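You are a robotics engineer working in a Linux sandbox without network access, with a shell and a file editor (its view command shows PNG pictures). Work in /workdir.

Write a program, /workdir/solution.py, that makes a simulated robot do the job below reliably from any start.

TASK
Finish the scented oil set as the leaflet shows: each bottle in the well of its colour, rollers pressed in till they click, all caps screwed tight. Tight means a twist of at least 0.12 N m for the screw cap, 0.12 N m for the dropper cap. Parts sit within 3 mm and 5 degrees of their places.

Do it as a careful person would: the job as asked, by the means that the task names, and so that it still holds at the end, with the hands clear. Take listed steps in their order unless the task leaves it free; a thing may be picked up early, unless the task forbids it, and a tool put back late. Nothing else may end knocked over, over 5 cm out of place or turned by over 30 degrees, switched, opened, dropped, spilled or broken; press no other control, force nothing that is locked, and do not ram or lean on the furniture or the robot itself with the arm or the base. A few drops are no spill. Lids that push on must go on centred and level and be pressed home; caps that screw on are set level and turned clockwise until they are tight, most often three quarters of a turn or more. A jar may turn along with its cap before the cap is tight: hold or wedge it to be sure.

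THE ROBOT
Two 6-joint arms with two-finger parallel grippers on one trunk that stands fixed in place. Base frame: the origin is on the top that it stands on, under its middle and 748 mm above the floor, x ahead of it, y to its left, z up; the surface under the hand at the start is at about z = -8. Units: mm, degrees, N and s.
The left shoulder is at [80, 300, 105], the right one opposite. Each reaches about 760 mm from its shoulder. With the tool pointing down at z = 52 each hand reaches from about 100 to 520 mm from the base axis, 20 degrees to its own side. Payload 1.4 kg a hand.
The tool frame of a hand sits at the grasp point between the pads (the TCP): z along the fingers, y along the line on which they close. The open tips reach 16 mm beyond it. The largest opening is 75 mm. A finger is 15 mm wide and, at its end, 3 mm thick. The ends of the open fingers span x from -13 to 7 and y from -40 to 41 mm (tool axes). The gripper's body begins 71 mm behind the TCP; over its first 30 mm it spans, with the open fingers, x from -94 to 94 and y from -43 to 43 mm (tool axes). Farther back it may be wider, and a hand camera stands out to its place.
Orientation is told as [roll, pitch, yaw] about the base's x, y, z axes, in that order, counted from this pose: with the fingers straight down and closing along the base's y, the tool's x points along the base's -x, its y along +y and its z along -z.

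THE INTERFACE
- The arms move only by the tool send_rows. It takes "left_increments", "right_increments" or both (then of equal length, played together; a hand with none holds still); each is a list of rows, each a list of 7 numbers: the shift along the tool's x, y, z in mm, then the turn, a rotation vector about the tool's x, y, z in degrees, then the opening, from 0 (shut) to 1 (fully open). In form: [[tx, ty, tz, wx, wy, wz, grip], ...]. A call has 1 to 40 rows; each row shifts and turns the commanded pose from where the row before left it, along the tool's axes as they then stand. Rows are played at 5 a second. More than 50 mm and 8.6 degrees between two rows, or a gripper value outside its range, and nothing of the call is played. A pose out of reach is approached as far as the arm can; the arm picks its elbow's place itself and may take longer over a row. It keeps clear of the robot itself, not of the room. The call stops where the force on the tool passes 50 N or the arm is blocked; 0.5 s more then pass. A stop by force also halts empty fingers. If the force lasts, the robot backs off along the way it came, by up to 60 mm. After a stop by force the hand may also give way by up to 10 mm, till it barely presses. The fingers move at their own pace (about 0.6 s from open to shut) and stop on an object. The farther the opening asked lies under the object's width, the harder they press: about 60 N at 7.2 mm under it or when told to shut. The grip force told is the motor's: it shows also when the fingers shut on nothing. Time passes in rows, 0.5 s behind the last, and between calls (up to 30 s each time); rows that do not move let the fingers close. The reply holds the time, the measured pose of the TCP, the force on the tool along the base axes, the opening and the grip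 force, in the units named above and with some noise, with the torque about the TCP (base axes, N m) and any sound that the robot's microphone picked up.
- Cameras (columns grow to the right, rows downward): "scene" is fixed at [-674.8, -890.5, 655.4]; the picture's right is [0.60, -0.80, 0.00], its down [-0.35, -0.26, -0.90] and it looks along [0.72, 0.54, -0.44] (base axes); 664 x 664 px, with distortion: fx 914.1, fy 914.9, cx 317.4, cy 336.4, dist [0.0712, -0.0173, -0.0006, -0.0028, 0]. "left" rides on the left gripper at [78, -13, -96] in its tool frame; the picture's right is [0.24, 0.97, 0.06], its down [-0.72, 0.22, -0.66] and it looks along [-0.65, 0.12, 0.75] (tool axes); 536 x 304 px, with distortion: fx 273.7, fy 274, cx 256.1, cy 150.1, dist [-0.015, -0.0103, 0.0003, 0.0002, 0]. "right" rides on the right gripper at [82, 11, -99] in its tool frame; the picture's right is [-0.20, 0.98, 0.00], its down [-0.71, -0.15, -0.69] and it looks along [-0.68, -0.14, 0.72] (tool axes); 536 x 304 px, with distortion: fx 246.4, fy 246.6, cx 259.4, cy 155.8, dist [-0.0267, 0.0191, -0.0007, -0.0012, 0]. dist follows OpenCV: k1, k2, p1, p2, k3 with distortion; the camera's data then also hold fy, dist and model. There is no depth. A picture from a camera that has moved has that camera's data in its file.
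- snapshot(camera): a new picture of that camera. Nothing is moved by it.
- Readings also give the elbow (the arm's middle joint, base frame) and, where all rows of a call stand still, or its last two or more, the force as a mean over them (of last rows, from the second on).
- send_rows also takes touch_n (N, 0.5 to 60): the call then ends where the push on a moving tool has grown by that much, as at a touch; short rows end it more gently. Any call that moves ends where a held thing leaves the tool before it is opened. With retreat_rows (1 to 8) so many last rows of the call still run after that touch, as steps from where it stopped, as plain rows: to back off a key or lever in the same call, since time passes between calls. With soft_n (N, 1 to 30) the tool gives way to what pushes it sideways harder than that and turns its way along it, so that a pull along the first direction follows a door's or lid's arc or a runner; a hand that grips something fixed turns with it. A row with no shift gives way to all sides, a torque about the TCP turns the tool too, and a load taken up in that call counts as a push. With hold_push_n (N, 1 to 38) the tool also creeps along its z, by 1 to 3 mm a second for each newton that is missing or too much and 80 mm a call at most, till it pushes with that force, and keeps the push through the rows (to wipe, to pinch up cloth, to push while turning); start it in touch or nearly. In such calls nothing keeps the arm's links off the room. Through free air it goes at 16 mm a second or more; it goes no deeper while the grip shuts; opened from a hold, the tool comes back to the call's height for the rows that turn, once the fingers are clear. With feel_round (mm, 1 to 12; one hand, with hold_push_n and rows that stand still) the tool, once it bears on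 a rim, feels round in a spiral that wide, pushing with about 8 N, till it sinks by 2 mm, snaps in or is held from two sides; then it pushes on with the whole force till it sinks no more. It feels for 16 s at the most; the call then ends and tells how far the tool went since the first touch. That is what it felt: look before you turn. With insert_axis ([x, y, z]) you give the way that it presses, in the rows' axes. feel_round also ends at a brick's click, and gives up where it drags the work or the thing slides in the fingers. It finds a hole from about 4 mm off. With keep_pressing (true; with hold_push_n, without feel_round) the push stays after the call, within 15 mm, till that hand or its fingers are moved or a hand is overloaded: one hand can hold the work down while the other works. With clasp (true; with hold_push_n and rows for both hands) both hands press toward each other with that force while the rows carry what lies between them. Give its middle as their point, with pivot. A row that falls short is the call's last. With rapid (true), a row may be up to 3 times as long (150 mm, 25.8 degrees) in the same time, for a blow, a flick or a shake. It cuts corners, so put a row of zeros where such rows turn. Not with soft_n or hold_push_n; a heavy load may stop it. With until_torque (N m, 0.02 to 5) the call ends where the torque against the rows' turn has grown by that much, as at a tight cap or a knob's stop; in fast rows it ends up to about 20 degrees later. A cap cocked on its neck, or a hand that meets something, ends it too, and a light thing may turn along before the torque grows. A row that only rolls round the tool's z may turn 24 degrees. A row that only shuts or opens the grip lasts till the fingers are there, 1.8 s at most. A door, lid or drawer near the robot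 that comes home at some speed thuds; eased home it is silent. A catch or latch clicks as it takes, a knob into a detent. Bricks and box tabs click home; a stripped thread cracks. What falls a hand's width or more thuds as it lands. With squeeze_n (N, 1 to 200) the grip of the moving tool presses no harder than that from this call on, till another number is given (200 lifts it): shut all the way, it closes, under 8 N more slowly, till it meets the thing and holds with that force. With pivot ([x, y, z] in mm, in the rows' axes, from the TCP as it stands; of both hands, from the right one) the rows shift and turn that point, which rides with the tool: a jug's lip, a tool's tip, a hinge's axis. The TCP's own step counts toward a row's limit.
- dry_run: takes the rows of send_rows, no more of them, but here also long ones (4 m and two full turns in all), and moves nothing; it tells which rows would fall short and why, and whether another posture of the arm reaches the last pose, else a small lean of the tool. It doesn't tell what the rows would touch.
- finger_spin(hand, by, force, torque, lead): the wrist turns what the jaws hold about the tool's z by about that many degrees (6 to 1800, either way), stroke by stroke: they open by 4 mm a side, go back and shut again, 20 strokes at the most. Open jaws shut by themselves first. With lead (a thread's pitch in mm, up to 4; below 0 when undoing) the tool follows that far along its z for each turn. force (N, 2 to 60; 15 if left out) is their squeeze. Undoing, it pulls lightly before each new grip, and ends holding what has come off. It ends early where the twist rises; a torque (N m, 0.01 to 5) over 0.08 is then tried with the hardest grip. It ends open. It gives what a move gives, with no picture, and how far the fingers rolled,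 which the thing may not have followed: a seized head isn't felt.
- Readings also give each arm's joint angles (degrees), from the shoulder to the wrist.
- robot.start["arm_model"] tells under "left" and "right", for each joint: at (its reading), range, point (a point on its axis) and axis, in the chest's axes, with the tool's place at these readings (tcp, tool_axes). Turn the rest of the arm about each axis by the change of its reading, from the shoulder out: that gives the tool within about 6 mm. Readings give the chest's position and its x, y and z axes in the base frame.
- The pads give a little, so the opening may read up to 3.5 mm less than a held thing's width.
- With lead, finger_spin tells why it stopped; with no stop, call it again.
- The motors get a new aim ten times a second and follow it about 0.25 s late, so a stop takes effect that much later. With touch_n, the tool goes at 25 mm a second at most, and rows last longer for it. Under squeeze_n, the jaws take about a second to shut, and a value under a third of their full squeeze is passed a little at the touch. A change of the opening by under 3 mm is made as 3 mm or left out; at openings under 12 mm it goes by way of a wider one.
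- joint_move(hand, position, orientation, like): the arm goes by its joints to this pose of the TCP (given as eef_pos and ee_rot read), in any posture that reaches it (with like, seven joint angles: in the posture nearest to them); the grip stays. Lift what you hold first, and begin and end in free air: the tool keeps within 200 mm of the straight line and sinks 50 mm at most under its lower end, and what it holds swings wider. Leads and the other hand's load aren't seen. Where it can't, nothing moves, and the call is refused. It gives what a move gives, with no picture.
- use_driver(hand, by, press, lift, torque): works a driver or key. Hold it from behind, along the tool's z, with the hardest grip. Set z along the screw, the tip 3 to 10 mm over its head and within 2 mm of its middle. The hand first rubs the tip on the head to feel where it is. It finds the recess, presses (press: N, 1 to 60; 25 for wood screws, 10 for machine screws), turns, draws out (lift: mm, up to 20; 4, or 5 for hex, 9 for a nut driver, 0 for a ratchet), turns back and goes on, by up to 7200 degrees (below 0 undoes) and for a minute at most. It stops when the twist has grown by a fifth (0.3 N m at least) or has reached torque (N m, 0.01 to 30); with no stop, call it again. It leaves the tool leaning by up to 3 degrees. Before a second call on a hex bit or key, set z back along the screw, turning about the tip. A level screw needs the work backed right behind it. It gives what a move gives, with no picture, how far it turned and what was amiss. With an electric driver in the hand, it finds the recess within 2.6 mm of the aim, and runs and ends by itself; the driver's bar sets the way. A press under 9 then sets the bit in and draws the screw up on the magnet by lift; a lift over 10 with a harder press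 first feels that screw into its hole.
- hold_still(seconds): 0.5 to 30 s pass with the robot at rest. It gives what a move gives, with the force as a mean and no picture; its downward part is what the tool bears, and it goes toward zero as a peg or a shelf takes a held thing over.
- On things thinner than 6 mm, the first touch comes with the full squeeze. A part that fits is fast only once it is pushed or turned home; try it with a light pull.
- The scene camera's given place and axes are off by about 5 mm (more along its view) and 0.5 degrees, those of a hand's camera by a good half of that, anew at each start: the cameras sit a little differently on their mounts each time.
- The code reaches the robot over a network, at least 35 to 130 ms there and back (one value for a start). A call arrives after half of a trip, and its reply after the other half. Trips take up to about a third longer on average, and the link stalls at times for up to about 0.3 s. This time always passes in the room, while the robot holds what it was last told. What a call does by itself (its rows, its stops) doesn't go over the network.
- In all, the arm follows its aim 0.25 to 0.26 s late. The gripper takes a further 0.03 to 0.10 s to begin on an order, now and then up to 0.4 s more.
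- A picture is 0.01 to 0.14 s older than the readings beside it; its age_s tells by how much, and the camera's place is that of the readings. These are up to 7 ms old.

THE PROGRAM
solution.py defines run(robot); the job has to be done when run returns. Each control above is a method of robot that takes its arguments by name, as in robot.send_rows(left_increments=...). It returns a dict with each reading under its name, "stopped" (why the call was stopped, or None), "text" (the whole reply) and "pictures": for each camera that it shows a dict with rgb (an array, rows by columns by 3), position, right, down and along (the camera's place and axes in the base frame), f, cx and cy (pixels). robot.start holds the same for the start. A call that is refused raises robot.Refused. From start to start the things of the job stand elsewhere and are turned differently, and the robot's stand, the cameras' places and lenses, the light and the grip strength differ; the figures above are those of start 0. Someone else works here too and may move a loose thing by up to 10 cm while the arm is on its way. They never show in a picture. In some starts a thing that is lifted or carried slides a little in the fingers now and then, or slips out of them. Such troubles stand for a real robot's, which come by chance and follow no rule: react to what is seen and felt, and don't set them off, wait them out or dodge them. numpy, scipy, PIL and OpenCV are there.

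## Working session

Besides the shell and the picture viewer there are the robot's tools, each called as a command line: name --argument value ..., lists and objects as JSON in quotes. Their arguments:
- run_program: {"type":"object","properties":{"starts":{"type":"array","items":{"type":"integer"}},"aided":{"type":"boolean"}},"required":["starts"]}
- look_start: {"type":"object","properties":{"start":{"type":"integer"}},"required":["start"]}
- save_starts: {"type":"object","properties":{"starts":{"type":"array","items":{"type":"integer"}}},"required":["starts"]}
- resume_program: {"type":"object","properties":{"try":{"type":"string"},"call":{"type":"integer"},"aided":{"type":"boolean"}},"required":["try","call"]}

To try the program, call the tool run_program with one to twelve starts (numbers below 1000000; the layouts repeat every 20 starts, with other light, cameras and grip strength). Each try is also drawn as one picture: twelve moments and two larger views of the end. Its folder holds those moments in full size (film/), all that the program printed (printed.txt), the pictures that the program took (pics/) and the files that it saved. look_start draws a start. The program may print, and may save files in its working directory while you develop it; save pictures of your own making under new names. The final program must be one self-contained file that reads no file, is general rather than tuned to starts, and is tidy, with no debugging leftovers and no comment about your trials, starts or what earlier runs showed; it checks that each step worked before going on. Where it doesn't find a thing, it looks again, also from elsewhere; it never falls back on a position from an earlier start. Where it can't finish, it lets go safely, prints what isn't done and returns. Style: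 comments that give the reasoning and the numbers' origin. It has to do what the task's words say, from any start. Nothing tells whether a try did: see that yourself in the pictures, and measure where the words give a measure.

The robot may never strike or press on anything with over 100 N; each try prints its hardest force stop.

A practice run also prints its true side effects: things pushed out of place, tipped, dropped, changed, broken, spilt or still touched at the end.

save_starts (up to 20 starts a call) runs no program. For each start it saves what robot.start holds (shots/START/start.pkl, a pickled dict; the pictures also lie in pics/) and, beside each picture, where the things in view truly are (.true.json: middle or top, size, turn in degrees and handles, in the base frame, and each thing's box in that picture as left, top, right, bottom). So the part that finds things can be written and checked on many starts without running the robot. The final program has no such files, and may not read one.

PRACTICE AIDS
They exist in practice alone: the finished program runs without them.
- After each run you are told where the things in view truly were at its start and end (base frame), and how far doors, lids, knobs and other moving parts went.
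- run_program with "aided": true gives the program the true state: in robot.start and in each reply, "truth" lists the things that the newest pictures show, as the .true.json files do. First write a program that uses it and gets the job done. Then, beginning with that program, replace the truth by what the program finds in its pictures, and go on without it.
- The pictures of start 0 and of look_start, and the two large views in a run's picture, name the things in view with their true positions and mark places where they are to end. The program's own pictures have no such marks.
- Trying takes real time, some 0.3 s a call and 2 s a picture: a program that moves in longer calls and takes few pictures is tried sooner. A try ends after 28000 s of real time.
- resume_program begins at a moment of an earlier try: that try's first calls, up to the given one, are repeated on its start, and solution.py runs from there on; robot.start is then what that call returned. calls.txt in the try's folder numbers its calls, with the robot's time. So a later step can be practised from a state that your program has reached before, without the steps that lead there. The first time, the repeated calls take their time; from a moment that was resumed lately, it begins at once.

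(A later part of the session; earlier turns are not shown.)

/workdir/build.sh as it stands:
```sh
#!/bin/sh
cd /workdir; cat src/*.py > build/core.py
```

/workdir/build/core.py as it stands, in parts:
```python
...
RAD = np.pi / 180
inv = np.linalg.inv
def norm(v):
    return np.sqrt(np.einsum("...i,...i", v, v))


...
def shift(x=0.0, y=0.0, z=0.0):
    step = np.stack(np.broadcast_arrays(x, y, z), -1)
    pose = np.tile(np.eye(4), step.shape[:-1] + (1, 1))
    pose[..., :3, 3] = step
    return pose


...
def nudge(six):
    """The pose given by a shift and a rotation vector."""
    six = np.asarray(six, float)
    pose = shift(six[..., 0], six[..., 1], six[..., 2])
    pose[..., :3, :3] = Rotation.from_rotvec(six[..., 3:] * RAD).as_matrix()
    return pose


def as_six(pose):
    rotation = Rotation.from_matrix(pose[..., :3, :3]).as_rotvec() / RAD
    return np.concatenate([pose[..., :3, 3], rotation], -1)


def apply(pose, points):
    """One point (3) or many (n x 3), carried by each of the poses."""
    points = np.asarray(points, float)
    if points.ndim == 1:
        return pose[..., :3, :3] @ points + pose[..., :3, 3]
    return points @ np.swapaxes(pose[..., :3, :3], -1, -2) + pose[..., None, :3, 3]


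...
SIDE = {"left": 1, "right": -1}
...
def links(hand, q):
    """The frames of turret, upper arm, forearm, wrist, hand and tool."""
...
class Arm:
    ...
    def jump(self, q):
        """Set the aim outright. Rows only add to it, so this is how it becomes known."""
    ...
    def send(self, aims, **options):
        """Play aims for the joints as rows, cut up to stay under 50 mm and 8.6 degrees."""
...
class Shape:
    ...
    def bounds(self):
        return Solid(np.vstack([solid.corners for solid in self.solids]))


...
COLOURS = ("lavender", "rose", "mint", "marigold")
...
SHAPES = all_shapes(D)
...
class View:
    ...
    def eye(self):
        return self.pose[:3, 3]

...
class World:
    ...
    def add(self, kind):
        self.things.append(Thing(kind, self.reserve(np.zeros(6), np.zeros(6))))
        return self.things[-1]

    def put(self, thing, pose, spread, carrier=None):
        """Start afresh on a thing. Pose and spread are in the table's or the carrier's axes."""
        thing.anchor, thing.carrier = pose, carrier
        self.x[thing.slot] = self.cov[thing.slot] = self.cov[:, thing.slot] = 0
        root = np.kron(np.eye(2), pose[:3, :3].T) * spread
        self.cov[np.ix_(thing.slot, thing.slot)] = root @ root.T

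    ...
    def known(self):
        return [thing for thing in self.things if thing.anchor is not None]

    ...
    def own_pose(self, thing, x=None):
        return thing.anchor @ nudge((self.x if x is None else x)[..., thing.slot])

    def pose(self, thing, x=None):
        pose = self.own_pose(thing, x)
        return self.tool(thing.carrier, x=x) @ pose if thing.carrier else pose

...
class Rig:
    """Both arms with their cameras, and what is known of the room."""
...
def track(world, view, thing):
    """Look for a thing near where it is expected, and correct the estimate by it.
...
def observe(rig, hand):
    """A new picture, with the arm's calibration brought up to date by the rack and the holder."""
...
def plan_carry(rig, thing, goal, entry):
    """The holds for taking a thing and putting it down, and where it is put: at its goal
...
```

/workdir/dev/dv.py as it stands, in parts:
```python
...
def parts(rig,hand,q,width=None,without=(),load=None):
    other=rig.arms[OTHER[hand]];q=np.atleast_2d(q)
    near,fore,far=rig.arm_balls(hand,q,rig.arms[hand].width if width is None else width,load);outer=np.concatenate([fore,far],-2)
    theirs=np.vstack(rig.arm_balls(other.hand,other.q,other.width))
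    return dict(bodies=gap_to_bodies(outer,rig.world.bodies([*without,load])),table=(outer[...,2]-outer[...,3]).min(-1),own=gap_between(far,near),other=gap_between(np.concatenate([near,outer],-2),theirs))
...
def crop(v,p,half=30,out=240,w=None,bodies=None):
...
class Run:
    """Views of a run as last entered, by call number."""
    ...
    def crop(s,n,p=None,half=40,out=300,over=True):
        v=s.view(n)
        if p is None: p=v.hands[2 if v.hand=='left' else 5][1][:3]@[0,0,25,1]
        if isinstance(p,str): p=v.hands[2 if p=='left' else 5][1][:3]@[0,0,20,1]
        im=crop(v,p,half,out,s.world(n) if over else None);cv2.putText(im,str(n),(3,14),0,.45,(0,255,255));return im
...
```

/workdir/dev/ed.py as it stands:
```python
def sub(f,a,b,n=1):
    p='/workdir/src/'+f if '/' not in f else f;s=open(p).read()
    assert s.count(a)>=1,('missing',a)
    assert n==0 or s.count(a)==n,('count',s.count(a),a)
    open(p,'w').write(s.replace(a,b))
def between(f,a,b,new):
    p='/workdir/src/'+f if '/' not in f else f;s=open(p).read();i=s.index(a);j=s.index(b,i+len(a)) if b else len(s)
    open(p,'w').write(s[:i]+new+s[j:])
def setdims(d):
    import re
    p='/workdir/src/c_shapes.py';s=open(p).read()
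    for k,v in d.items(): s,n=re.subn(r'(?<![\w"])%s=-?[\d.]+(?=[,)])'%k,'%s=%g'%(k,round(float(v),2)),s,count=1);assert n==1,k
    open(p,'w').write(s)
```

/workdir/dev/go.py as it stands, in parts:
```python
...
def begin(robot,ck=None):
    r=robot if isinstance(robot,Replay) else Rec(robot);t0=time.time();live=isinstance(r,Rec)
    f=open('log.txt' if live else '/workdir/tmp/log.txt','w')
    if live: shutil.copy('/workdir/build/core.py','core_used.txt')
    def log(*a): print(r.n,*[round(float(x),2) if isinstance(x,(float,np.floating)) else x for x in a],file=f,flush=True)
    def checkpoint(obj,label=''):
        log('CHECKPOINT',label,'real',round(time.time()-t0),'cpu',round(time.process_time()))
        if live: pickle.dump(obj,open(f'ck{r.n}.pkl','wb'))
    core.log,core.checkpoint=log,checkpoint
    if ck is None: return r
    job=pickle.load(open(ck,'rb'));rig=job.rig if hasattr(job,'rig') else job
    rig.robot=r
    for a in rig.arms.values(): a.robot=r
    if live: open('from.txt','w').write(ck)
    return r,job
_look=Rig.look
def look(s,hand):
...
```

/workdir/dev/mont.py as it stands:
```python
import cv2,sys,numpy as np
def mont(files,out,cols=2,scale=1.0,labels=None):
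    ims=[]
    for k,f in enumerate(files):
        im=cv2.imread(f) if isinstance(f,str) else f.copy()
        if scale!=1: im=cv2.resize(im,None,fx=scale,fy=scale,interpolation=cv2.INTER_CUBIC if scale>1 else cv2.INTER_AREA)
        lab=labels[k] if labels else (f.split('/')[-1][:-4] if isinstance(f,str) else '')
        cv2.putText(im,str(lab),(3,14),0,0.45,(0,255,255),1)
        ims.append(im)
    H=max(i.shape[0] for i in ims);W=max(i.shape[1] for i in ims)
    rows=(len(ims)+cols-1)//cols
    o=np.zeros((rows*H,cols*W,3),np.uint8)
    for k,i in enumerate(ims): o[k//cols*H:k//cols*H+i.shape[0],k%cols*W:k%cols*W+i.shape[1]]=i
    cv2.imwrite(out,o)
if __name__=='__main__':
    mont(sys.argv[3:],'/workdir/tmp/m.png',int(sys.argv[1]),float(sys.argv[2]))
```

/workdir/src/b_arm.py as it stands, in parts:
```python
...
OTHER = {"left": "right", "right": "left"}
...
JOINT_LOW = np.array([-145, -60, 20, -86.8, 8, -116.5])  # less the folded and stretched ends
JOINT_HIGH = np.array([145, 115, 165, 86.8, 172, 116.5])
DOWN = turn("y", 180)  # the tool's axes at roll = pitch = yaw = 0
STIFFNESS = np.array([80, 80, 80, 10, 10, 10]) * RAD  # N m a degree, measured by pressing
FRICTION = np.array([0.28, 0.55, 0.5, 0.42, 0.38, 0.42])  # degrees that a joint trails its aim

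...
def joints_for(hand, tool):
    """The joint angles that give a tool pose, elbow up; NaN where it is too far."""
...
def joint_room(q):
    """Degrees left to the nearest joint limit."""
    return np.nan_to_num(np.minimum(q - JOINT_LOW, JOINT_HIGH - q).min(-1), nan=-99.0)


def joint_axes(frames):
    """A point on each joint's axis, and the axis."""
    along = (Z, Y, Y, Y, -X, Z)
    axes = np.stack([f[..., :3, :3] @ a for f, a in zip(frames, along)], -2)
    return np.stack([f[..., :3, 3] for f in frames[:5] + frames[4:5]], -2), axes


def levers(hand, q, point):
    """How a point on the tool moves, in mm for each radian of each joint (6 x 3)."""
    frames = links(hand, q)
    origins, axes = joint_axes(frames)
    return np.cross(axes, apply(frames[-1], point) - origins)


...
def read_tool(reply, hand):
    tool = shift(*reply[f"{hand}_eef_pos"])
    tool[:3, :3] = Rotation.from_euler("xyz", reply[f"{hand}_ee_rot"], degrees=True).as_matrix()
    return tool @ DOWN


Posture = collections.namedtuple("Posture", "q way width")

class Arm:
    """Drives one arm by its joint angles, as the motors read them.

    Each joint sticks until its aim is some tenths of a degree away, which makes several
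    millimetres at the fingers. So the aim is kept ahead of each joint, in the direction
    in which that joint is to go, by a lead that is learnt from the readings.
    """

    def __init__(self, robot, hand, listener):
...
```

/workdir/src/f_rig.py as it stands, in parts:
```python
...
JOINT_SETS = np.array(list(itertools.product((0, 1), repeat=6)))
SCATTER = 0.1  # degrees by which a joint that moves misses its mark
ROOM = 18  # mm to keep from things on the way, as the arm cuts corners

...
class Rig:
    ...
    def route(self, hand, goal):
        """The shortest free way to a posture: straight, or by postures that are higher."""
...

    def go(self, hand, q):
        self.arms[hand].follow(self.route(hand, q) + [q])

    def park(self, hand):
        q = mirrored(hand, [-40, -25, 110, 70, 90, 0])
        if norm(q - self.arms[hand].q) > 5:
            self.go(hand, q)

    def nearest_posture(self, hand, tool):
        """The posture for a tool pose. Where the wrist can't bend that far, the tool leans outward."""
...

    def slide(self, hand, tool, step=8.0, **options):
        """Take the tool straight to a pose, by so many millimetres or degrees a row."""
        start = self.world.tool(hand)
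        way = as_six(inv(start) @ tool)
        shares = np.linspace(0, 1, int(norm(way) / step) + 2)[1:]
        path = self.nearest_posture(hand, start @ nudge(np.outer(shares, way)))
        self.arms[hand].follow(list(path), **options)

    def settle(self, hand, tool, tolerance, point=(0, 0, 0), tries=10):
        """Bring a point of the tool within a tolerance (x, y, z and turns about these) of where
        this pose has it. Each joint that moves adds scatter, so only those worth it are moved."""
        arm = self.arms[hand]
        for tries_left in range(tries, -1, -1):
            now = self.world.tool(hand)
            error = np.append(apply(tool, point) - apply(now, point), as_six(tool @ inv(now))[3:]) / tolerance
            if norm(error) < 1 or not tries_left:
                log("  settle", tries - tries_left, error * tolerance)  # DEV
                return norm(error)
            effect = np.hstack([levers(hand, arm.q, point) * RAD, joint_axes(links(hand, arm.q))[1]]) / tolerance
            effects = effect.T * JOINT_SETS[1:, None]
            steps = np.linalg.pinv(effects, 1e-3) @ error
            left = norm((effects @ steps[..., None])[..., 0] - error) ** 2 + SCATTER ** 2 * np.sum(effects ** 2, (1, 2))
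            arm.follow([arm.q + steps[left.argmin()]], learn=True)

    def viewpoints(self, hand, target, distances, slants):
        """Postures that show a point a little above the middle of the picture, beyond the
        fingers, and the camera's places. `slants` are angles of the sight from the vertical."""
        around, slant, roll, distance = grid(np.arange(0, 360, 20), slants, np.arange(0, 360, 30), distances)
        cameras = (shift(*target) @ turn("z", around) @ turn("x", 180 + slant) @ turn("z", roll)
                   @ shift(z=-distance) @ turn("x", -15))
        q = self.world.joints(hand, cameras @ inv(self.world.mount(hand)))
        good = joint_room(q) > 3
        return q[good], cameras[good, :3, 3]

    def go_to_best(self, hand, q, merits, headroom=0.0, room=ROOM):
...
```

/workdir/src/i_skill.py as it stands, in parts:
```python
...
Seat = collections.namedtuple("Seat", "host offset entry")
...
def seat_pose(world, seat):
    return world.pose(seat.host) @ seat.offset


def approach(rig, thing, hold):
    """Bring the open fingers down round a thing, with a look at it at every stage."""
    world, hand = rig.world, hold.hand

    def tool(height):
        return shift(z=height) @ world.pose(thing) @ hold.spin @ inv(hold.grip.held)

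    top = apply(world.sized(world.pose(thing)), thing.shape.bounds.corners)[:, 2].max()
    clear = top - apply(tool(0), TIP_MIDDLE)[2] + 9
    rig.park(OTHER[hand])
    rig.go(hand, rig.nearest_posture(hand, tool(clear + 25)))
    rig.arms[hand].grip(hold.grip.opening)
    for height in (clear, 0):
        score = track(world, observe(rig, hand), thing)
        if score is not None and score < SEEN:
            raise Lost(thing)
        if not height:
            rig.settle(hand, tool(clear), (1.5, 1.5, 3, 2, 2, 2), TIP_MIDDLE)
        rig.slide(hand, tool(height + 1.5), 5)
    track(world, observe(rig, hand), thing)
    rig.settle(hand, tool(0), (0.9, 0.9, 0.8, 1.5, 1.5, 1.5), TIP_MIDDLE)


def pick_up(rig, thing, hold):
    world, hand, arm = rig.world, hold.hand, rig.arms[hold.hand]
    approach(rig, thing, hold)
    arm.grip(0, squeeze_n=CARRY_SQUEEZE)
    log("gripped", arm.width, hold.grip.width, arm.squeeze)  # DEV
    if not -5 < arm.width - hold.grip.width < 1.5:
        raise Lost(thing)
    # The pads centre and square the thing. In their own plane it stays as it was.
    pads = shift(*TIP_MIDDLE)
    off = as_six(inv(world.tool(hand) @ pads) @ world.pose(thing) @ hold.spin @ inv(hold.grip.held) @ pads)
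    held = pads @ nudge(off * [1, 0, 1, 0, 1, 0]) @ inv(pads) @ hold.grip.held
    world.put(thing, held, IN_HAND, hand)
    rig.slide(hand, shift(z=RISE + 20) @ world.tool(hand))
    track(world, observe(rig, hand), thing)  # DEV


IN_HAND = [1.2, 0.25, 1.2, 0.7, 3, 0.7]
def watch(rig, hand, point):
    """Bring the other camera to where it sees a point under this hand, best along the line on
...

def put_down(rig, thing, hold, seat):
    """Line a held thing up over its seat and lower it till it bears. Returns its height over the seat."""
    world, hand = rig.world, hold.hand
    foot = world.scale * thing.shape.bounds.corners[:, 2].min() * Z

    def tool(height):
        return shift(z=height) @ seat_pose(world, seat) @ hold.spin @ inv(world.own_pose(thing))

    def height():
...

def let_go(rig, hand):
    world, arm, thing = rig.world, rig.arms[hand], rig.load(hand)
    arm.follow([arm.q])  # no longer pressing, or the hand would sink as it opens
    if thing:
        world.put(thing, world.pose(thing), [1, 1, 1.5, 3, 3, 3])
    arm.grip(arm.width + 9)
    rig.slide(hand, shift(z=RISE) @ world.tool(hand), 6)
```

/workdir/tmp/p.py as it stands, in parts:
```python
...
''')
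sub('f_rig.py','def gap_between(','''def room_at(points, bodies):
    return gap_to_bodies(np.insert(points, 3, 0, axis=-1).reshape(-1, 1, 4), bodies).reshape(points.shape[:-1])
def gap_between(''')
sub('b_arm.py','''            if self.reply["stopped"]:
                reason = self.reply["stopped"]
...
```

```bash
cd /workdir; cat > solution.py <<'E'
import sys;sys.path[:0]=['/workdir/build','/workdir/dev']
from go import *
def run(robot):
    r=begin(robot);rig=Rig(r);a=rig.arms['right'];q0=np.array([20,5,115,55,85,0.]);a.jump(q0);d=np.array([1,-1.6,-1.6,1.5,1.5,1.5])
    for amp,opt in ((1,{}),(1,dict(soft_n=30)),(3,{}),(3,dict(soft_n=30))):
        P=[]
        for k in range(13):
            a.send([q0+amp*d],**opt);a.send([q0],**opt);P.append(as_six(links('right',a.q)[-1]@inv(links('right',q0)[-1]))[3:].tolist()+(links('right',a.q)[-1]-links('right',q0)[-1])[:3,3].tolist())
        P=np.array(P[1:]);print(amp,list(opt),P.mean(0),np.diff(P,axis=0).std(0)/1.41)
E
```

```text
(no output)
```

run_program --starts '[10,3]' --aided true

```text
start 10: the program ran to its end; ended at 92 s after 105 calls; force stops 0; side effects: none; picture: runs/017_start10/film.png
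truly, at the start (base frame, mm): lavender oil bottle middle [255.0, 235.0, 27.0], turned 10.0 degrees; rose oil bottle middle [319.0, 339.0, 27.0], turned 52.0 degrees; mint oil bottle middle [399.0, 252.0, 27.0], turned 139.0 degrees; marigold oil bottle middle [455.0, 400.0, 28.0], turned -13.0 degrees; roller insert middle [247.0, -318.0, 1.0], turned 64.0 degrees; screw cap middle [282.0, -129.0, 5.0], turned -19.0 degrees; roller insert middle [273.0, -78.0, 1.0], turned -137.0 degrees; screw cap middle [206.0, 87.0, 5.0], turned -159.0 degrees; roller insert middle [224.0, -81.0, 1.0], turned 156.0 degrees; screw cap middle [453.0, -19.0, 5.0], turned -117.0 degrees; dropper cap middle [427.0, -319.0, 6.0], turned -45.0 degrees; leaflet middle [618.0, 139.0, 131.0], turned -86.0 degrees; lavender jar middle [618.0, -433.0, 57.0], turned -55.0 degrees; mint jar middle [703.0, -341.0, 68.0], turned -145.0 degrees; camomile jar middle [672.0, 576.0, 68.0], turned -111.0 degrees
truly, at the end (base frame, mm): lavender oil bottle middle [255.0, 235.0, 27.0], turned 10.0 degrees; rose oil bottle middle [319.0, 339.0, 27.0], turned 52.0 degrees; mint oil bottle middle [399.0, 252.0, 27.0], turned 139.0 degrees; marigold oil bottle middle [455.0, 400.0, 28.0], turned -13.0 degrees; roller insert middle [247.0, -318.0, 1.0], turned 64.0 degrees; screw cap middle [282.0, -129.0, 5.0], turned -19.0 degrees; roller insert middle [273.0, -78.0, 1.0], turned -137.0 degrees; screw cap middle [206.0, 87.0, 5.0], turned -159.0 degrees; roller insert middle [224.0, -81.0, 1.0], turned 156.0 degrees; screw cap middle [453.0, -19.0, 5.0], turned -117.0 degrees; dropper cap middle [427.0, -319.0, 6.0], turned -45.0 degrees; leaflet middle [618.0, 139.0, 131.0], turned -86.0 degrees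; lavender jar middle [618.0, -433.0, 57.0], turned -55.0 degrees; camomile jar middle [672.0, 576.0, 68.0], turned -111.0 degrees; mint jar middle [703.0, -341.0, 68.0], turned -145.0 degrees
1 [] [-0.01 -0.92 -0.2   2.54  1.79  4.47] [0.15 0.14 0.07 0.61 0.66 1.  ]
1 ['soft_n'] [ 0.   -0.91 -0.1   3.1   3.43  4.75] [0.13 0.12 0.06 0.32 0.32 0.48]
3 [] [-0.15 -0.72 -0.14  1.94  2.74  4.42] [0.08 0.15 0.07 1.3  1.24 0.67]
3 ['soft_n'] [-0.1  -0.67 -0.22  0.88  1.61  5.03] [0.1  0.1  0.09 0.49 0.26 0.22]

start 3: the program ran to its end; ended at 93 s after 105 calls; force stops 0; side effects: none; picture: runs/017_start3/film.png
truly, at the start (base frame, mm): lavender oil bottle middle [404.0, 75.0, 30.0], turned -34.0 degrees; rose oil bottle middle [507.0, 371.0, 30.0], turned -45.0 degrees; mint oil bottle middle [284.0, 151.0, 30.0], turned -83.0 degrees; marigold oil bottle middle [195.0, 109.0, 32.0], turned -91.0 degrees; roller insert middle [431.0, -180.0, 4.0], turned 157.0 degrees; screw cap middle [422.0, -70.0, 8.0], turned -55.0 degrees; roller insert middle [513.0, 9.0, 4.0], turned 23.0 degrees; screw cap middle [233.0, -187.0, 8.0], turned -13.0 degrees; roller insert middle [252.0, 108.0, 4.0], turned -117.0 degrees; screw cap middle [231.0, 46.0, 8.0], turned 73.0 degrees; dropper cap middle [337.0, -124.0, 9.0], turned 139.0 degrees; mint jar middle [686.0, -288.0, 68.0], turned -154.0 degrees; lavender jar middle [642.0, -456.0, 60.0], turned -39.0 degrees; leaflet middle [649.0, 26.0, 128.0], turned -89.0 degrees
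truly, at the end (base frame, mm): lavender oil bottle middle [404.0, 75.0, 30.0], turned -34.0 degrees; rose oil bottle middle [507.0, 371.0, 30.0], turned -45.0 degrees; mint oil bottle middle [284.0, 151.0, 30.0], turned -83.0 degrees; marigold oil bottle middle [195.0, 109.0, 32.0], turned -91.0 degrees; roller insert middle [431.0, -180.0, 4.0], turned 157.0 degrees; screw cap middle [422.0, -70.0, 8.0], turned -55.0 degrees; roller insert middle [513.0, 9.0, 4.0], turned 23.0 degrees; screw cap middle [233.0, -187.0, 8.0], turned -13.0 degrees; roller insert middle [252.0, 108.0, 4.0], turned -117.0 degrees; screw cap middle [231.0, 46.0, 8.0], turned 73.0 degrees; dropper cap middle [337.0, -124.0, 9.0], turned 139.0 degrees; leaflet middle [649.0, 26.0, 128.0], turned -89.0 degrees; mint jar middle [686.0, -288.0, 68.0], turned -154.0 degrees; lavender jar middle [642.0, -456.0, 60.0], turned -39.0 degrees
1 [] [ 0.04 -0.93 -0.09  2.25  1.91  4.1 ] [0.17 0.12 0.09 0.5  0.44 0.71]
1 ['soft_n'] [ 0.05 -0.97 -0.07  2.31  3.01  3.47] [0.12 0.08 0.08 0.33 0.3  0.31]
3 [] [-0.15 -0.71 -0.11  1.21  2.66  2.91] [0.18 0.12 0.08 0.53 0.3  0.4 ]
3 ['soft_n'] [-0.18 -0.72 -0.19  0.11  2.21  3.75] [0.11 0.07 0.16 0.53 0.25 0.42]
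```

```bash
cd /workdir; cat > tmp/e1.py <<'E'
import sys;sys.path.insert(0,'dev')
from ed import *
between('b_arm.py','class Arm:',None,'''class Slipped(Setback):
    """What a hand held has left it."""


class Arm:
    """Drives one arm by its joint angles, as the motors read them.

    Each joint sticks until its aim is some tenths of a degree away, which makes several
    millimetres at the fingers. So the aim is kept ahead of each joint: by its friction in
    the direction in which it is to go, and by a droop. Both are learnt from the readings.
    """

    def __init__(self, robot, hand, listener):
        self.robot, self.hand, self.listener = robot, hand, listener
        self.take_reading(robot.start)
        self.aim, self.aim_known = self.q.copy(), False
        self.opening = self.width
        self.way = np.zeros(6)  # +1 or -1: how each joint moved last
        self.droop, self.friction = np.zeros(6), FRICTION.copy()
        self.lead_cov = np.diag([0.3 ** 2] * 6 + [0.04 ** 2] * 6)
        self.sounds = ""
        self.report()

    def report(self):
        self.listener(self.hand, Posture(self.q, self.way, self.width))

    def take_reading(self, reply):
        self.reply = reply
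        self.q = joints_for(self.hand, read_tool(reply, self.hand))
        self.width = reply[f"{self.hand}_grip_width"]
        self.force = np.array(reply[f"{self.hand}_force"])
        self.moment = np.array(reply[f"{self.hand}_moment"])

    def note(self, reply):
        before = self.q
        self.take_reading(reply)
        self.way = np.where(np.abs(self.q - before) > 0.12, np.sign(self.q - before), self.way)
        self.report()
        self.sounds += "".join(line for line in reply["text"].splitlines() if "sound" in line or "click" in line)

    def jump(self, q):
        """Set the aim outright, in free air. Rows only add to it, so this is how it becomes known."""
        tool = links(self.hand, q)[-1] @ DOWN
        angles = Rotation.from_matrix(tool[:3, :3]).as_euler("xyz", degrees=True)
        self.note(self.robot.joint_move(
            hand=self.hand, position=tool[:3, 3].tolist(), orientation=angles.tolist(),
            like=self.reply[f"{self.hand}_joint angles"]))
        self.aim, self.aim_known = np.array(q, float), True
        self.lead_cov[:6, :6] += 0.3 ** 2 * np.eye(6)

    def lose_aim(self):
        """The robot has moved the aim by itself. The droop makes up for that till the next jump."""
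        self.aim, self.aim_known = self.q + self.droop, False
        self.lead_cov[:6, :6] += 0.5 ** 2 * np.eye(6)

    def send(self, aims, **options):
        """Play aims for the joints as rows, cut up to stay under 50 mm and 8.6 degrees."""
        path = [self.aim]
        for aim in np.clip(aims, JOINT_LOW - [0, 20, 4, 0, 4, 0], JOINT_HIGH):
            begin = path[-1]
            tools = links(self.hand, np.linspace(begin, aim, 9))[-1]
            steps = as_six(inv(tools[:-1]) @ tools[1:])
            count = int(8 * max(norm(steps[:, :3]).max() / 42, norm(steps[:, 3:]).max() / 7.8)) + 1
            path += list(np.linspace(begin, aim, count + 1)[1:])
        tools = links(self.hand, np.array(path))[-1]
        rows = [[*step, min(self.opening / 75, 1.0)]
                for step in as_six(inv(tools[:-1]) @ tools[1:]).tolist()]
        for first in range(0, len(rows), 40):
            chunk = rows[first:first + 40]
            self.note(self.robot.send_rows(**{f"{self.hand}_increments": chunk}, **options))
            self.aim = path[first + len(chunk)]
            reason = self.reply["stopped"] or next((key for key in self.reply if "out of reach" in key), None)
            if reason:
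                log("STOP", [l for l in self.reply["text"].splitlines() if "reach" in l or "stop" in l])  # DEV
                self.lose_aim()
                raise (Slipped if "left the tool" in reason else Setback)(f"the {self.hand} arm was stopped: {reason}")

    def lead_for(self, force, point, q=None):
        """The lead that makes a point of the tool press with a force."""
        return levers(self.hand, self.q if q is None else q, point) @ force / 1000 / STIFFNESS

    def follow(self, path, push=0.0, contact=np.zeros(6), **options):
        """Go through a list of joint angles. The aim of a joint that is to stay goes to the
        middle of its dead band. `push` is a further lead, to press on something. `contact` is
        the lag that a touch may cause, which isn't learnt as droop; with None, nothing is."""
        start, last, way, aims = self.q, self.q, np.zeros(6), []
        for q in path:
            going = np.abs(q - last) > 0.015
            way = np.where(going, np.sign(q - last), way)
            last = np.where(going, q, last)
            aims.append(q + self.droop + way * self.friction)
        self.send(np.add(aims, push), **options)
        gone = self.q - start
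        self.lead_cov[:6, :6] += (0.035 ** 2 + 0.2 ** 2 * min(np.abs(gone).max() / 20, 2)) * np.eye(6)
        if contact is not None:
            way = np.where((way == 0) & (np.abs(gone) > 0.2), np.sign(gone), way)
            self.learn_leads(way, 0.1 ** 2 * np.eye(6) + np.outer(contact, contact) + np.diag(100 * (way == 0)))

    def learn_leads(self, way, noise):
        """A Kalman filter's update, from how far the joints have stayed behind their aims."""
        slopes = np.hstack([np.eye(6), np.diag(way)])
        gain = self.lead_cov @ slopes.T @ inv(slopes @ self.lead_cov @ slopes.T + noise)
        change = gain @ (self.aim - self.q - self.droop - way * self.friction)
        self.droop = np.clip(self.droop + change[:6], -2, 2)
        self.friction = np.clip(self.friction + change[6:], 0.3 * FRICTION, 1.5 * FRICTION)
        self.lead_cov -= gain @ slopes @ self.lead_cov

    def grip(self, opening, **options):
        self.opening = float(opening)
        self.send([self.aim], **options)


''')
sub('b_arm.py','[0.28, 0.55, 0.5, 0.42, 0.38, 0.42]','[0.17, 0.52, 0.47, 0.34, 0.32, 0.34]')
between('f_rig.py','    def go(self, hand, q):','    def park','''    def go(self, hand, q):
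        arm = self.arms[hand]
        if not arm.aim_known:
            arm.jump(np.clip(arm.q, JOINT_LOW, JOINT_HIGH))
        arm.follow(self.route(hand, q) + [q])

''')
between('f_rig.py','    def slide(','    def viewpoints','''    def slide(self, hand, tool, step=8.0, **options):
        """Take the tool straight to a pose, by so many millimetres or degrees a row."""
        start = self.world.tool(hand)
        way = as_six(inv(start) @ tool)
        shares = np.linspace(0, 1, int(norm(way) / step) + 2)[1:]
        path = self.nearest_posture(hand, start @ nudge(np.outer(shares, way)))
        self.arms[hand].follow(list(path), **SOFT, **options)

    def miss(self, hand, tool, point):
        """How far a point of the tool is from where this pose has it, and the turn that is left."""
        now = self.world.tool(hand)
        return np.append(apply(tool, point) - apply(now, point), as_six(tool @ inv(now))[3:])

    def steer(self, hand, tool, tolerance, point, **options):
        """One step to a pose. Each joint that moves adds scatter, so only those worth it are
        moved. The tolerance is for x, y and z of a point of the tool, and the turns about these."""
        arm, error = self.arms[hand], self.miss(hand, tool, point) / tolerance
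        effect = np.hstack([levers(hand, arm.q, point) * RAD, joint_axes(links(hand, arm.q))[1]]) / tolerance
        effects = effect.T * JOINT_SETS[1:, None]
        steps = np.linalg.pinv(effects, 1e-3) @ error
        left = norm((effects @ steps[..., None])[..., 0] - error) ** 2 + SCATTER ** 2 * np.sum(effects ** 2, (1, 2))
        left += 1e3 * (joint_room(arm.q + steps) < min(0.5, joint_room(arm.q) - 0.01))
        arm.follow([arm.q + steps[left.argmin()]], **SOFT, **options)

    def settle(self, hand, tool, tolerance, point, tries=8):
        """Steer till the tool is within the tolerance. Returns whether it was so at once."""
        for steps in range(tries):
            if norm(self.miss(hand, tool, point) / tolerance) < 1:
                break
            self.steer(hand, tool, tolerance, point)
        log("  settle", steps, self.miss(hand, tool, point))  # DEV
        return steps == 0

''')
sub('f_rig.py','ROOM = 18','SOFT = {"soft_n": 30}  # near things the tool gives way; it also keeps to its rows better so\nROOM = 18')
sub('i_skill.py',', arm.squeeze)',')')
sub('i_skill.py','(0.9, 0.9, 0.8, 1.5, 1.5, 1.5)','(0.9, 0.9, 0.8, 2, 2, 2)')
between('i_skill.py','def put_down','def let_go','''def line_up(rig, thing, hold, seat, cameras):
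    """Hold a thing just over its seat, as the cameras see the two."""
    world, hand = rig.world, hold.hand
    world.put(thing, world.own_pose(thing), IN_HAND, hand)
    for _ in range(4):
        for camera in cameras:
            view = observe(rig, camera)
            if seat.host.kind != "rack":
                track(world, view, seat.host)
            track(world, view, thing)
        tool = shift(z=seat.entry + 4) @ seat_pose(world, seat) @ hold.spin @ inv(world.own_pose(thing))
        if rig.settle(hand, tool, (1, 1, 1.5, 1.5, 1.5, 1), foot_of(world, thing)):
            break


def foot_of(world, thing):
    """A held thing's lower end, in the tool's axes."""
    return apply(world.own_pose(thing), world.scale * thing.shape.bounds.corners[:, 2].min() * Z)


def height_over(world, thing, seat):
    return world.pose(thing)[2, 3] - seat_pose(world, seat)[2, 3]


def lower(rig, thing, hold, seat):
    """Lower a held thing till it bears. Just over the opening it goes on only when it is centred."""
    world, hand, foot = rig.world, hold.hand, foot_of(rig.world, thing)
    seated = seat_pose(world, seat) @ hold.spin @ inv(world.own_pose(thing))
    target, leeway = height_over(world, thing, seat), 0.4
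    while target > -9 and (height := height_over(world, thing, seat)) < target + 4:
        if height < seat.entry - 2.5:
            target -= 3
        elif height < seat.entry - 0.5 or norm(rig.miss(hand, seated, foot)[:2]) < leeway + max(height - seat.entry - 2, 0):
            target -= 1.2
        else:
            leeway += 0.04
        rig.steer(hand, shift(z=target) @ seated, (0.35, 0.35, 0.6, 0.8, 0.8, 0.8), foot,
                  contact=rig.arms[hand].lead_for(3 * Z, foot) * (height < seat.entry + 2))
        log("  lower", target, height_over(world, thing, seat), rig.miss(hand, seated, foot)[[0, 1, 3, 4, 5]], rig.arms[hand].sounds)  # DEV


def put_down(rig, thing, hold, seat):
    """Line a held thing up over its seat and lower it till it bears. Returns its height over the seat."""
    world, hand = rig.world, hold.hand
    above = shift(z=seat.entry) @ seat_pose(world, seat) @ hold.spin @ inv(world.own_pose(thing))
    rig.go(hand, rig.nearest_posture(hand, shift(z=25) @ above))
    rig.slide(hand, shift(z=9) @ above, 5)
    cameras = [hand] + [OTHER[hand]] * watch(rig, hand, apply(world.tool(hand), foot_of(world, thing)))
    for _ in range(4):
        line_up(rig, thing, hold, seat, cameras)
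        checkpoint(rig, "hover " + thing.kind)  # DEV
        lower(rig, thing, hold, seat)
        if height_over(world, thing, seat) < max(seat.entry - 2, 2):
            break
        rig.slide(hand, shift(z=5) @ world.tool(hand), 3)
    for camera in cameras:  # DEV
        track(world, observe(rig, camera), thing)  # DEV
    return height_over(world, thing, seat)


''')
sub('i_skill.py','arm.follow([arm.q])','arm.follow([arm.q], contact=None, **SOFT)')
E
python3 tmp/e1.py; ./build.sh; python3 - <<'E'
import sys;sys.path.insert(0,'/workdir/dev')
from ed import *
sub('/workdir/dev/go.py',"    for a in rig.arms.values(): a.robot=r\n","""    for a in rig.arms.values():
        a.robot=r
        if not hasattr(a,'lead_cov'): a.aim_known=True;a.friction=FRICTION.copy();a.lead_cov=np.diag([.09]*6+[.0016]*6);a.sounds=''
""")
E
cat > solution.py <<'E'
import sys;sys.path[:0]=['/workdir/build','/workdir/dev']
from go import *
def run(robot):
    t=time.time();r,rig=begin(robot,'/workdir/runs/015_start10/ck378.pkl');w=rig.world
    for b,c,z0,e in ((rig.parts['roller'][0],'lavender',68,8),(rig.parts['roller'][1],'rose',68,8),(rig.parts['roller'][2],'mint',68,8),(rig.parts['dropper'][0],'marigold',62,60)):
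        seat=Seat(rig.parts[c][0],shift(z=w.scale*z0),w.scale*e)
        for k in range(3):
            a,z,spare=plan_carry(rig,b,seat_pose(w,seat),seat.entry)
            pick_up(rig,b,a);h=put_down(rig,b,z,seat if spare is None else Seat(rig.rack,inv(w.pose(rig.rack))@spare,0));print(c,round(h,1),end='; ')
            core.checkpoint(rig,'down')
            let_go(rig,a.hand);track(w,observe(rig,OTHER[a.hand]),b);rig.park(OTHER[a.hand]);rig.park(a.hand)
            core.checkpoint(rig,c)
            if spare is None: break
    print(round(time.time()-t),r.n)
E
```

```text
(no output)
```

resume_program --try "015_start10" --call 378 --aided true

```text
start 10: the program ran to its end; ended at 933 s after 353 calls; force stops 0; side effects: none; picture: runs/018_start10/film.png
truly, at the start (base frame, mm): lavender oil bottle middle [255.0, 235.0, 27.0], turned 10.0 degrees; rose oil bottle middle [319.0, 339.0, 27.0], turned 52.0 degrees; mint oil bottle middle [399.0, 252.0, 27.0], turned 139.0 degrees; marigold oil bottle middle [455.0, 400.0, 28.0], turned -13.0 degrees; roller insert middle [247.0, -318.0, 1.0], turned 64.0 degrees; screw cap middle [282.0, -129.0, 5.0], turned -19.0 degrees; roller insert middle [273.0, -78.0, 1.0], turned -137.0 degrees; screw cap middle [206.0, 87.0, 5.0], turned -159.0 degrees; roller insert middle [224.0, -81.0, 1.0], turned 156.0 degrees; screw cap middle [453.0, -19.0, 5.0], turned -117.0 degrees; dropper cap middle [427.0, -319.0, 6.0], turned -45.0 degrees; leaflet middle [618.0, 139.0, 131.0], turned -86.0 degrees; lavender jar middle [618.0, -433.0, 57.0], turned -55.0 degrees; mint jar middle [703.0, -341.0, 68.0], turned -145.0 degrees; camomile jar middle [672.0, 576.0, 68.0], turned -111.0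 degrees
truly, at the end (base frame, mm): lavender oil bottle middle [312.0, 189.0, 32.0], turned -1.0 degrees; rose oil bottle middle [313.0, 133.0, 32.0], turned 90.0 degrees; mint oil bottle middle [312.0, 76.0, 32.0], turned 179.0 degrees; marigold oil bottle middle [311.0, 19.0, 34.0], turned -1.0 degrees; roller insert middle [311.0, 75.0, 68.0], turned -132.0 degrees; screw cap middle [282.0, -129.0, 5.0], turned -19.0 degrees; roller insert middle [312.0, 133.0, 68.0], turned -168.0 degrees; screw cap middle [207.0, 86.0, 5.0], turned -71.0 degrees; roller insert middle [312.0, 189.0, 68.0], turned 65.0 degrees; screw cap middle [453.0, -19.0, 5.0], turned -117.0 degrees; dropper cap middle [311.0, 19.0, 62.0], turned 175.0 degrees; lavender jar middle [618.0, -433.0, 57.0], turned -55.0 degrees
lavender 0.3; lavender 2.5; rose 9.8; mint 1.8; marigold -0.4; marigold 5.1; 308 353
```

```bash
cd /workdir; dev/lg 018_start10 0 400 'plan|CHECK|grip|STOP' | sed 's/ real.*//' | tr '\n' ';'; echo; dev/lg 018_start10 62 100; grep -c . runs/018_start10/calls.txt
```

```text
0 plan roller 8.95 right lean -90 slack 11 w 14 5.67 5.66 1 [150. -64.25];9 gripped 13.0 13.93;20 CHECKPOINT hover roller;30 CHECKPOINT down;36 CHECKPOINT lavender;36 plan roller 10.84 left lean 64 slack 11 w 14 5.39 5.42 1 None;52 gripped 12.9 13.93;64 CHECKPOINT hover roller;79 CHECKPOINT down;85 CHECKPOINT lavender;85 plan roller 10.65 left lean 58 slack 11 w 14 5.23 5.43 1 None;96 gripped 13.0 13.93;113 CHECKPOINT hover roller;137 CHECKPOINT hover roller;150 CHECKPOINT hover roller;173 CHECKPOINT hover roller;197 CHECKPOINT down;203 CHECKPOINT rose;203 plan roller 11.39 right lean -64 slack 11 w 14 5.63 6.42 1 None;215 gripped 13.0 13.93;236 CHECKPOINT hover roller;246 CHECKPOINT down;252 CHECKPOINT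 mint;252 plan dropper 9.67 right lean -90 slack 11 w 23 6.07 6.09 1 [150. -39.46];261 gripped 22.9 23.18;271 CHECKPOINT hover dropper;282 CHECKPOINT down;288 CHECKPOINT marigold;288 plan dropper 11.11 left lean 52 slack 11 w 23 5.73 5.54 1 None;303 gripped 22.3 23.18;318 CHECKPOINT hover dropper;347 CHECKPOINT down;353 CHECKPOINT marigold;
62 settle 3 [.44 -.35 -.22 .21 -.42 .15]
63 left lavender [.23 .4 .33] 39 0 [0. 0. 0. 0. 0. -0.]
63 left roller [.29 .32 .79] 55 1 [-.03 -.04 -.01 -.02 -.44 0.]
64 right lavender [.34 .52 .43] 148 0 [.04 .13 .01 .11 -.03 .02]
64 right roller [.33 .33 .95] 41 1 [-.03 .18 -.27 .05 -.02 -0.]
64 settle 0 [.57 -.39 .06 -.1 -.63 .17]
64 CHECKPOINT hover roller real 68 cpu 5
65 lower 10.3 8.62 [.8 -.56 -0. -.57 .48] 
66 lower 10.3 9.68 [-.29 -.82 .08 -.01 .49] 
67 lower 10.3 10.44 [-.85 -.33 .27 .29 .64] 
68 lower 9.1 8.53 [1.28 .34 .52 -.27 .91] 
69 lower 9.1 9.02 [.3 -.04 .42 -.07 .79] 
70 lower 7.9 8.71 [-.49 -.47 .31 .17 .83] 
71 lower 7.9 7.82 [.13 -.08 .51 -.26 .85] 
72 lower 6.7 6.75 [-1.05 -.26 .32 .17 .84] 
73 lower 5.5 6.73 [-.01 .44 .44 -.1 1.] 
74 lower 4.3 6.19 [.55 .54 .37 -.48 .94] 
75 lower 3.1 4.12 [.14 .56 .52 -.83 .98] 
76 lower .1 3.08 [-1.25 -.13 .1 .14 -.06] 
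77 lower -2.9 2.11 [-.35 .88 .64 .46 .47] 
78 left roller [.29 .56 .27] 48 0 [-.01 -0. -0. -.01 .11 -0.]
79 right roller [.29 .3 .91] 42 0 [-.02 -0. .09 -.02 -.04 -.01]
79 CHECKPOINT down real 78 cpu 6
83 right roller [.36 .37 .96] 105 3 [.95 .37 -1.33 -3.68 -.66 .36]
85 CHECKPOINT lavender real 85 cpu 6
85 plan roller 10.65 left lean 58 slack 11 w 14 5.23 5.43 1 None
88 left roller [.43 .45 .93] 120 0 [-.04 -.06 -.08 .2 -0. -0.]
90 left roller [.46 .5 .87] 119 3 [-.01 .07 -.08 .4 -0. -0.]
92 settle 2 [-.75 -.02 -.2 .49 .13 -.14]
94 left roller [.48 .57 .71] 111 3 [.05 -.06 .01 0. 0. -0.]
95 settle 1 [.41 -.37 -.33 .37 -.21 -.15]
96 gripped 13.0 13.93
98 left roller [.24 .32 .56] 53 0 [0. 0. 0. 0. 0. 0.]
731
```

View /workdir/runs/018_start10/film.png

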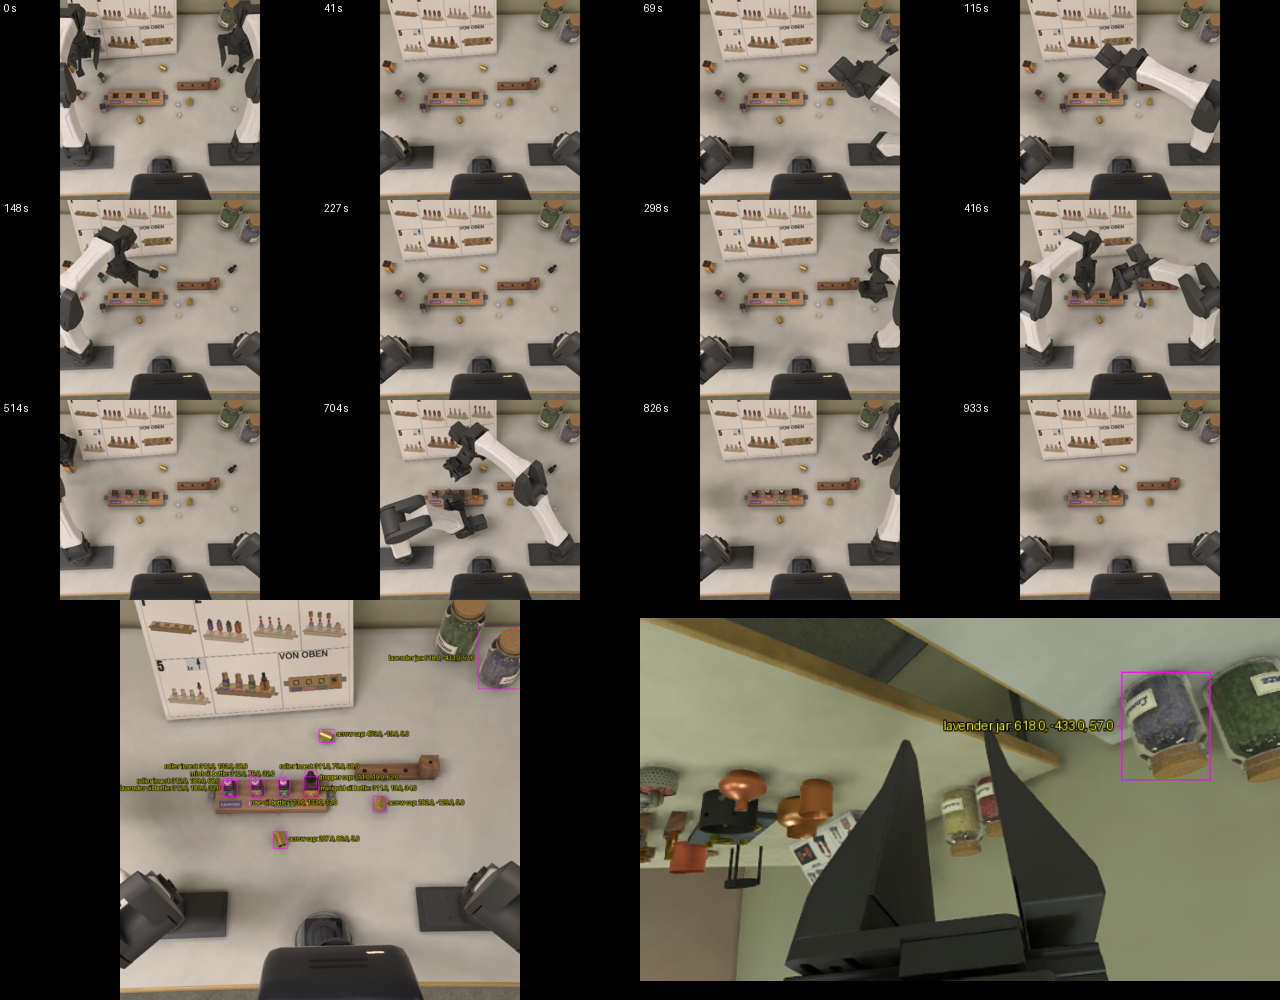

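```bash
cd /workdir; dev/lg 018_start10 98 125 | cut -c1-80; dev/lg 018_start10 190 202| cut -c1-80; cat > tmp/v.py <<'E'
import sys;sys.path[:0]=['/workdir/build','/workdir/dev']
from dv import *
R=Run(sys.argv[1]);p=sys.argv[2];half=float(sys.argv[3]);N=[int(a) for a in sys.argv[4:]]
if ',' in p: p=np.array(eval(p),float)
def P(n):
    if isinstance(p,str) and p not in SIDE:
        k=[x for x in R.V[n][1] if x[0]==p][0];return apply(k[1],68*Z*(p in COLOURS))
    return p
o=min(260,1300//len(N))
cv2.imwrite('tmp/a.png',np.vstack([np.hstack([R.crop(n,P(n),half,o,ov) for n in N]) for ov in (0,1)]))
E
python3 tmp/v.py 018_start10 rose 22 112 113 196 197 201
```

```text
98 left roller [.24 .32 .56] 53 0 [0. 0. 0. 0. 0. 0.]
102 left rose [.31 .34 .82] 13 0 [0. 0. 0. -0. -0. -0.]
102 left roller [.26 .31 .72] 57 8 [-1.37 .36 1.25 -.45 -5.41 -.01]
103 right rose [.4 .48 .69] 127 17 [.14 .76 -.55 -1.41 .68 -.07]
103 right roller [.44 .46 .89] 60 13 [-.24 .77 -2.13 -.16 .34 -.13]
107 settle 4 [-.16 .09 .06 .22 .48 .01]
108 left rose [.31 .42 .53] 36 23 [-.26 -.73 .14 -.04 .03 .18]
108 left roller [.26 .29 .79] 64 1 [-.02 .02 .04 -.13 -.33 -0.]
109 right rose [.41 .48 .72] 127 1 [-.07 0. -.03 -.06 .13 -.14]
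109 right roller [.3 .33 .81] 68 12 [.53 .08 -.32 .06 -.48 -.09]
111 settle 2 [-.29 .68 -.14 .46 -.15 .45]
112 left rose [.31 .42 .54] 39 7 [-.01 -.17 .01 -.09 -.04 .03]
112 left roller [.25 .29 .75] 65 0 [-.01 -.01 .01 -.05 -.15 -0.]
113 right rose [.41 .49 .71] 128 0 [-.06 .02 -.01 .01 .1 -.08]
113 right roller [.3 .32 .87] 65 1 [.1 .04 -.03 -.05 -.04 -.02]
113 settle 0 [-.21 .39 -.07 .35 -.43 .42]
113 CHECKPOINT hover roller real 112 cpu 8
114 lower 10.42 11.27 [-.44 .76 .52 -.35 .48] 
115 lower 9.22 9.67 [.33 -.51 .49 -.48 .09] 
116 lower 9.22 9.29 [-.46 .89 .33 -.22 .35] 
117 lower 9.22 8.51 [-.54 .48 .15 -.29 .24] 
118 lower 9.22 10.3 [.06 .16 .25 -.25 .31] 
119 lower 8.02 9.61 [-.79 0. .36 -.21 .08] 
120 lower 8.02 8.89 [-.34 -.13 .19 -.38 .16] 
121 lower 6.82 8.37 [-.02 -.24 .14 -.51 .18] 
122 lower 5.62 7.39 [-.27 .59 .13 -.08 .22] 
123 lower 5.62 7.27 [-.59 -.71 0. .51 -.19] 
124 lower 5.62 7.64 [-.44 -.02 .18 .22 -.04] 
125 lower 4.42 7.02 [-.15 .2 .1 .18 -.01] 
190 lower 5.81 8.25 [-.44 -1.41 -.49 .81 -.64] 
191 lower 5.81 7.55 [-.57 -.05 -.17 .15 -.41] 
192 lower 4.61 7.31 [-.66 .18 -.21 .14 -.45] 
193 lower 3.41 7.31 [-.31 .25 -.17 .16 -.38] 
194 lower 2.21 7.86 [-1.58 1.48 .32 1.16 -.76] 
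196 left roller [.24 .28 .75] 67 0 [-0. 0. 0. -0. 0. 0.]
197 right roller [.31 .32 .91] 67 1 [.06 -.01 -.36 -.13 .08 -.02]
197 CHECKPOINT down real 167 cpu 11
201 right roller [.23 .24 .93] 115 0 [0. 0. 0. 0. -0. 0.]
```

View /workdir/tmp/a.png

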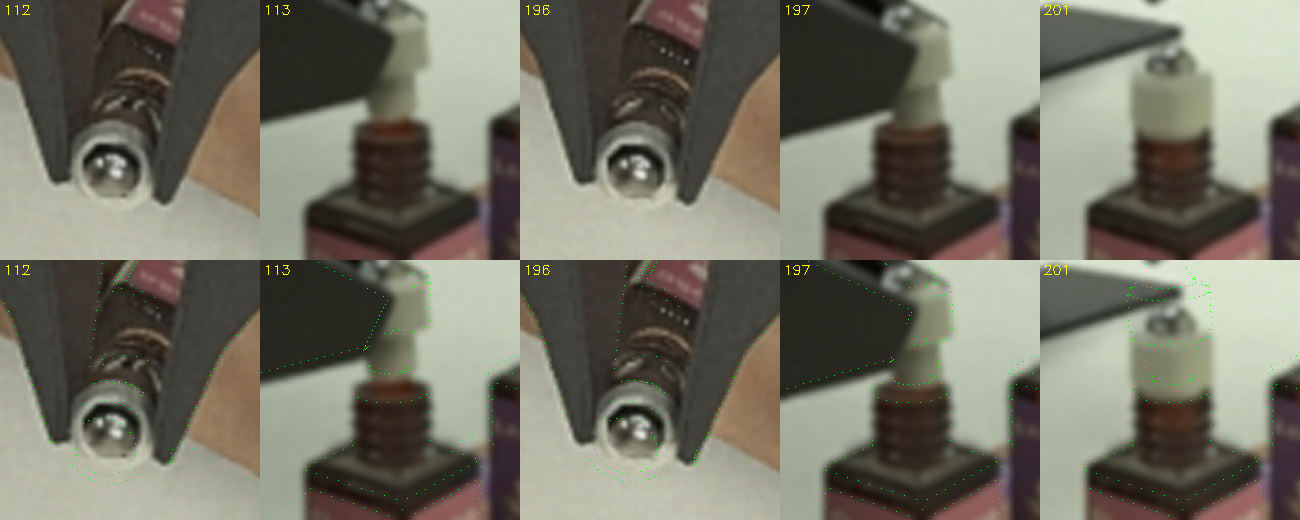

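```bash
cd /workdir; dev/lg 018_start10 215 252 'roller|mint' | cut -c1-80; cat > tmp/v2.py <<'E'
import sys;sys.path[:0]=['/workdir/build','/workdir/dev']
from dv import *
R=Run(sys.argv[1]);half=float(sys.argv[2]);N=[int(a) for a in sys.argv[3:]]
def P(n):
    k=[x for x in R.V[n][1] if x[2]][0];return apply(k[1],SHAPES[k[0]].bounds.corners[:,2].min()*Z*.6)
o=min(260,1300//len(N))
cv2.imwrite('tmp/a.png',np.vstack([np.hstack([R.crop(n,P(n),half,o,ov) for n in N]) for ov in (0,1)]))
E
python3 tmp/v2.py 018_start10 17 57 64 103 220 219
```

```text
217 right roller [.31 .32 .95] 81 1 [.57 -.11 -.49 .12 -1.02 -0.]
221 right mint [.29 .47 .39] 102 34 [-.07 .67 -.34 .02 .2 -.01]
221 right roller [.33 .4 .68] 83 0 [.41 -.04 .07 -.23 .52 -0.]
222 left mint [.3 .42 .51] 172 6 [.07 -.8 -.17 -.19 -.22 -.17]
222 left roller [.32 .33 .95] 37 7 [-1.91 .32 -.3 .02 .48 .01]
227 right mint [.3 .38 .64] 103 54 [-.03 .15 -.1 .17 .08 -.1]
227 right roller [.33 .4 .69] 101 1 [.01 .01 -.04 -.19 -.22 0.]
228 left mint [.32 .44 .51] 172 1 [.04 -.03 -.03 .02 -.06 -.13]
228 left roller [.24 .25 .93] 24 0 [0. 0. 0. -0. -0. -0.]
232 right mint [.3 .38 .61] 103 11 [-.05 .09 -.03 .13 .09 -.07]
232 right roller [.35 .42 .68] 102 0 [.03 0. .02 -.08 -.26 0.]
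233 left mint [.31 .42 .53] 172 0 [.02 -.02 -.01 .03 -.03 -.07]
233 left roller [.21 .37 .3] 26 0 [0. 0. 0. 0. -0. 0.]
235 right mint [.3 .47 .41] 103 49 [.03 -.03 .02 -.02 -.04 -.09]
235 right roller [.34 .41 .67] 86 0 [.03 .01 .01 -.04 -.11 0.]
236 left mint [.3 .43 .49] 167 0 [.02 -0. -0. .03 -.02 -.04]
236 left roller [.3 .32 .88] 25 0 [-.15 .03 -.02 0. .02 0.]
236 CHECKPOINT hover roller real 202 cpu 13
245 right roller [.24 .4 .35] 27 0 [0. 0. 0. 0. -0. -0.]
246 left roller [.32 .35 .8] 9 0 [0. 0. 0. 0. -0. -0.]
250 left roller [.41 .42 .93] 97 13 [-2.29 .19 -3.01 -5.34 -1.67 -.39]
252 CHECKPOINT mint real 214 cpu 14Traceback (most recent call last):
  File "/workdir/tmp/v2.py", line 7, in <module>
    cv2.imwrite('tmp/a.png',np.vstack([np.hstack([R.crop(n,P(n),half,o,ov) for n in N]) for ov in (0,1)]))
                                                           ~^^^
  File "/workdir/tmp/v2.py", line 5, in P
    k=[x for x in R.V[n][1] if x[2]][0];return apply(k[1],SHAPES[k[0]].bounds.corners[:,2].min()*Z*.6)
                  ~~~^^^
KeyError: 57
```

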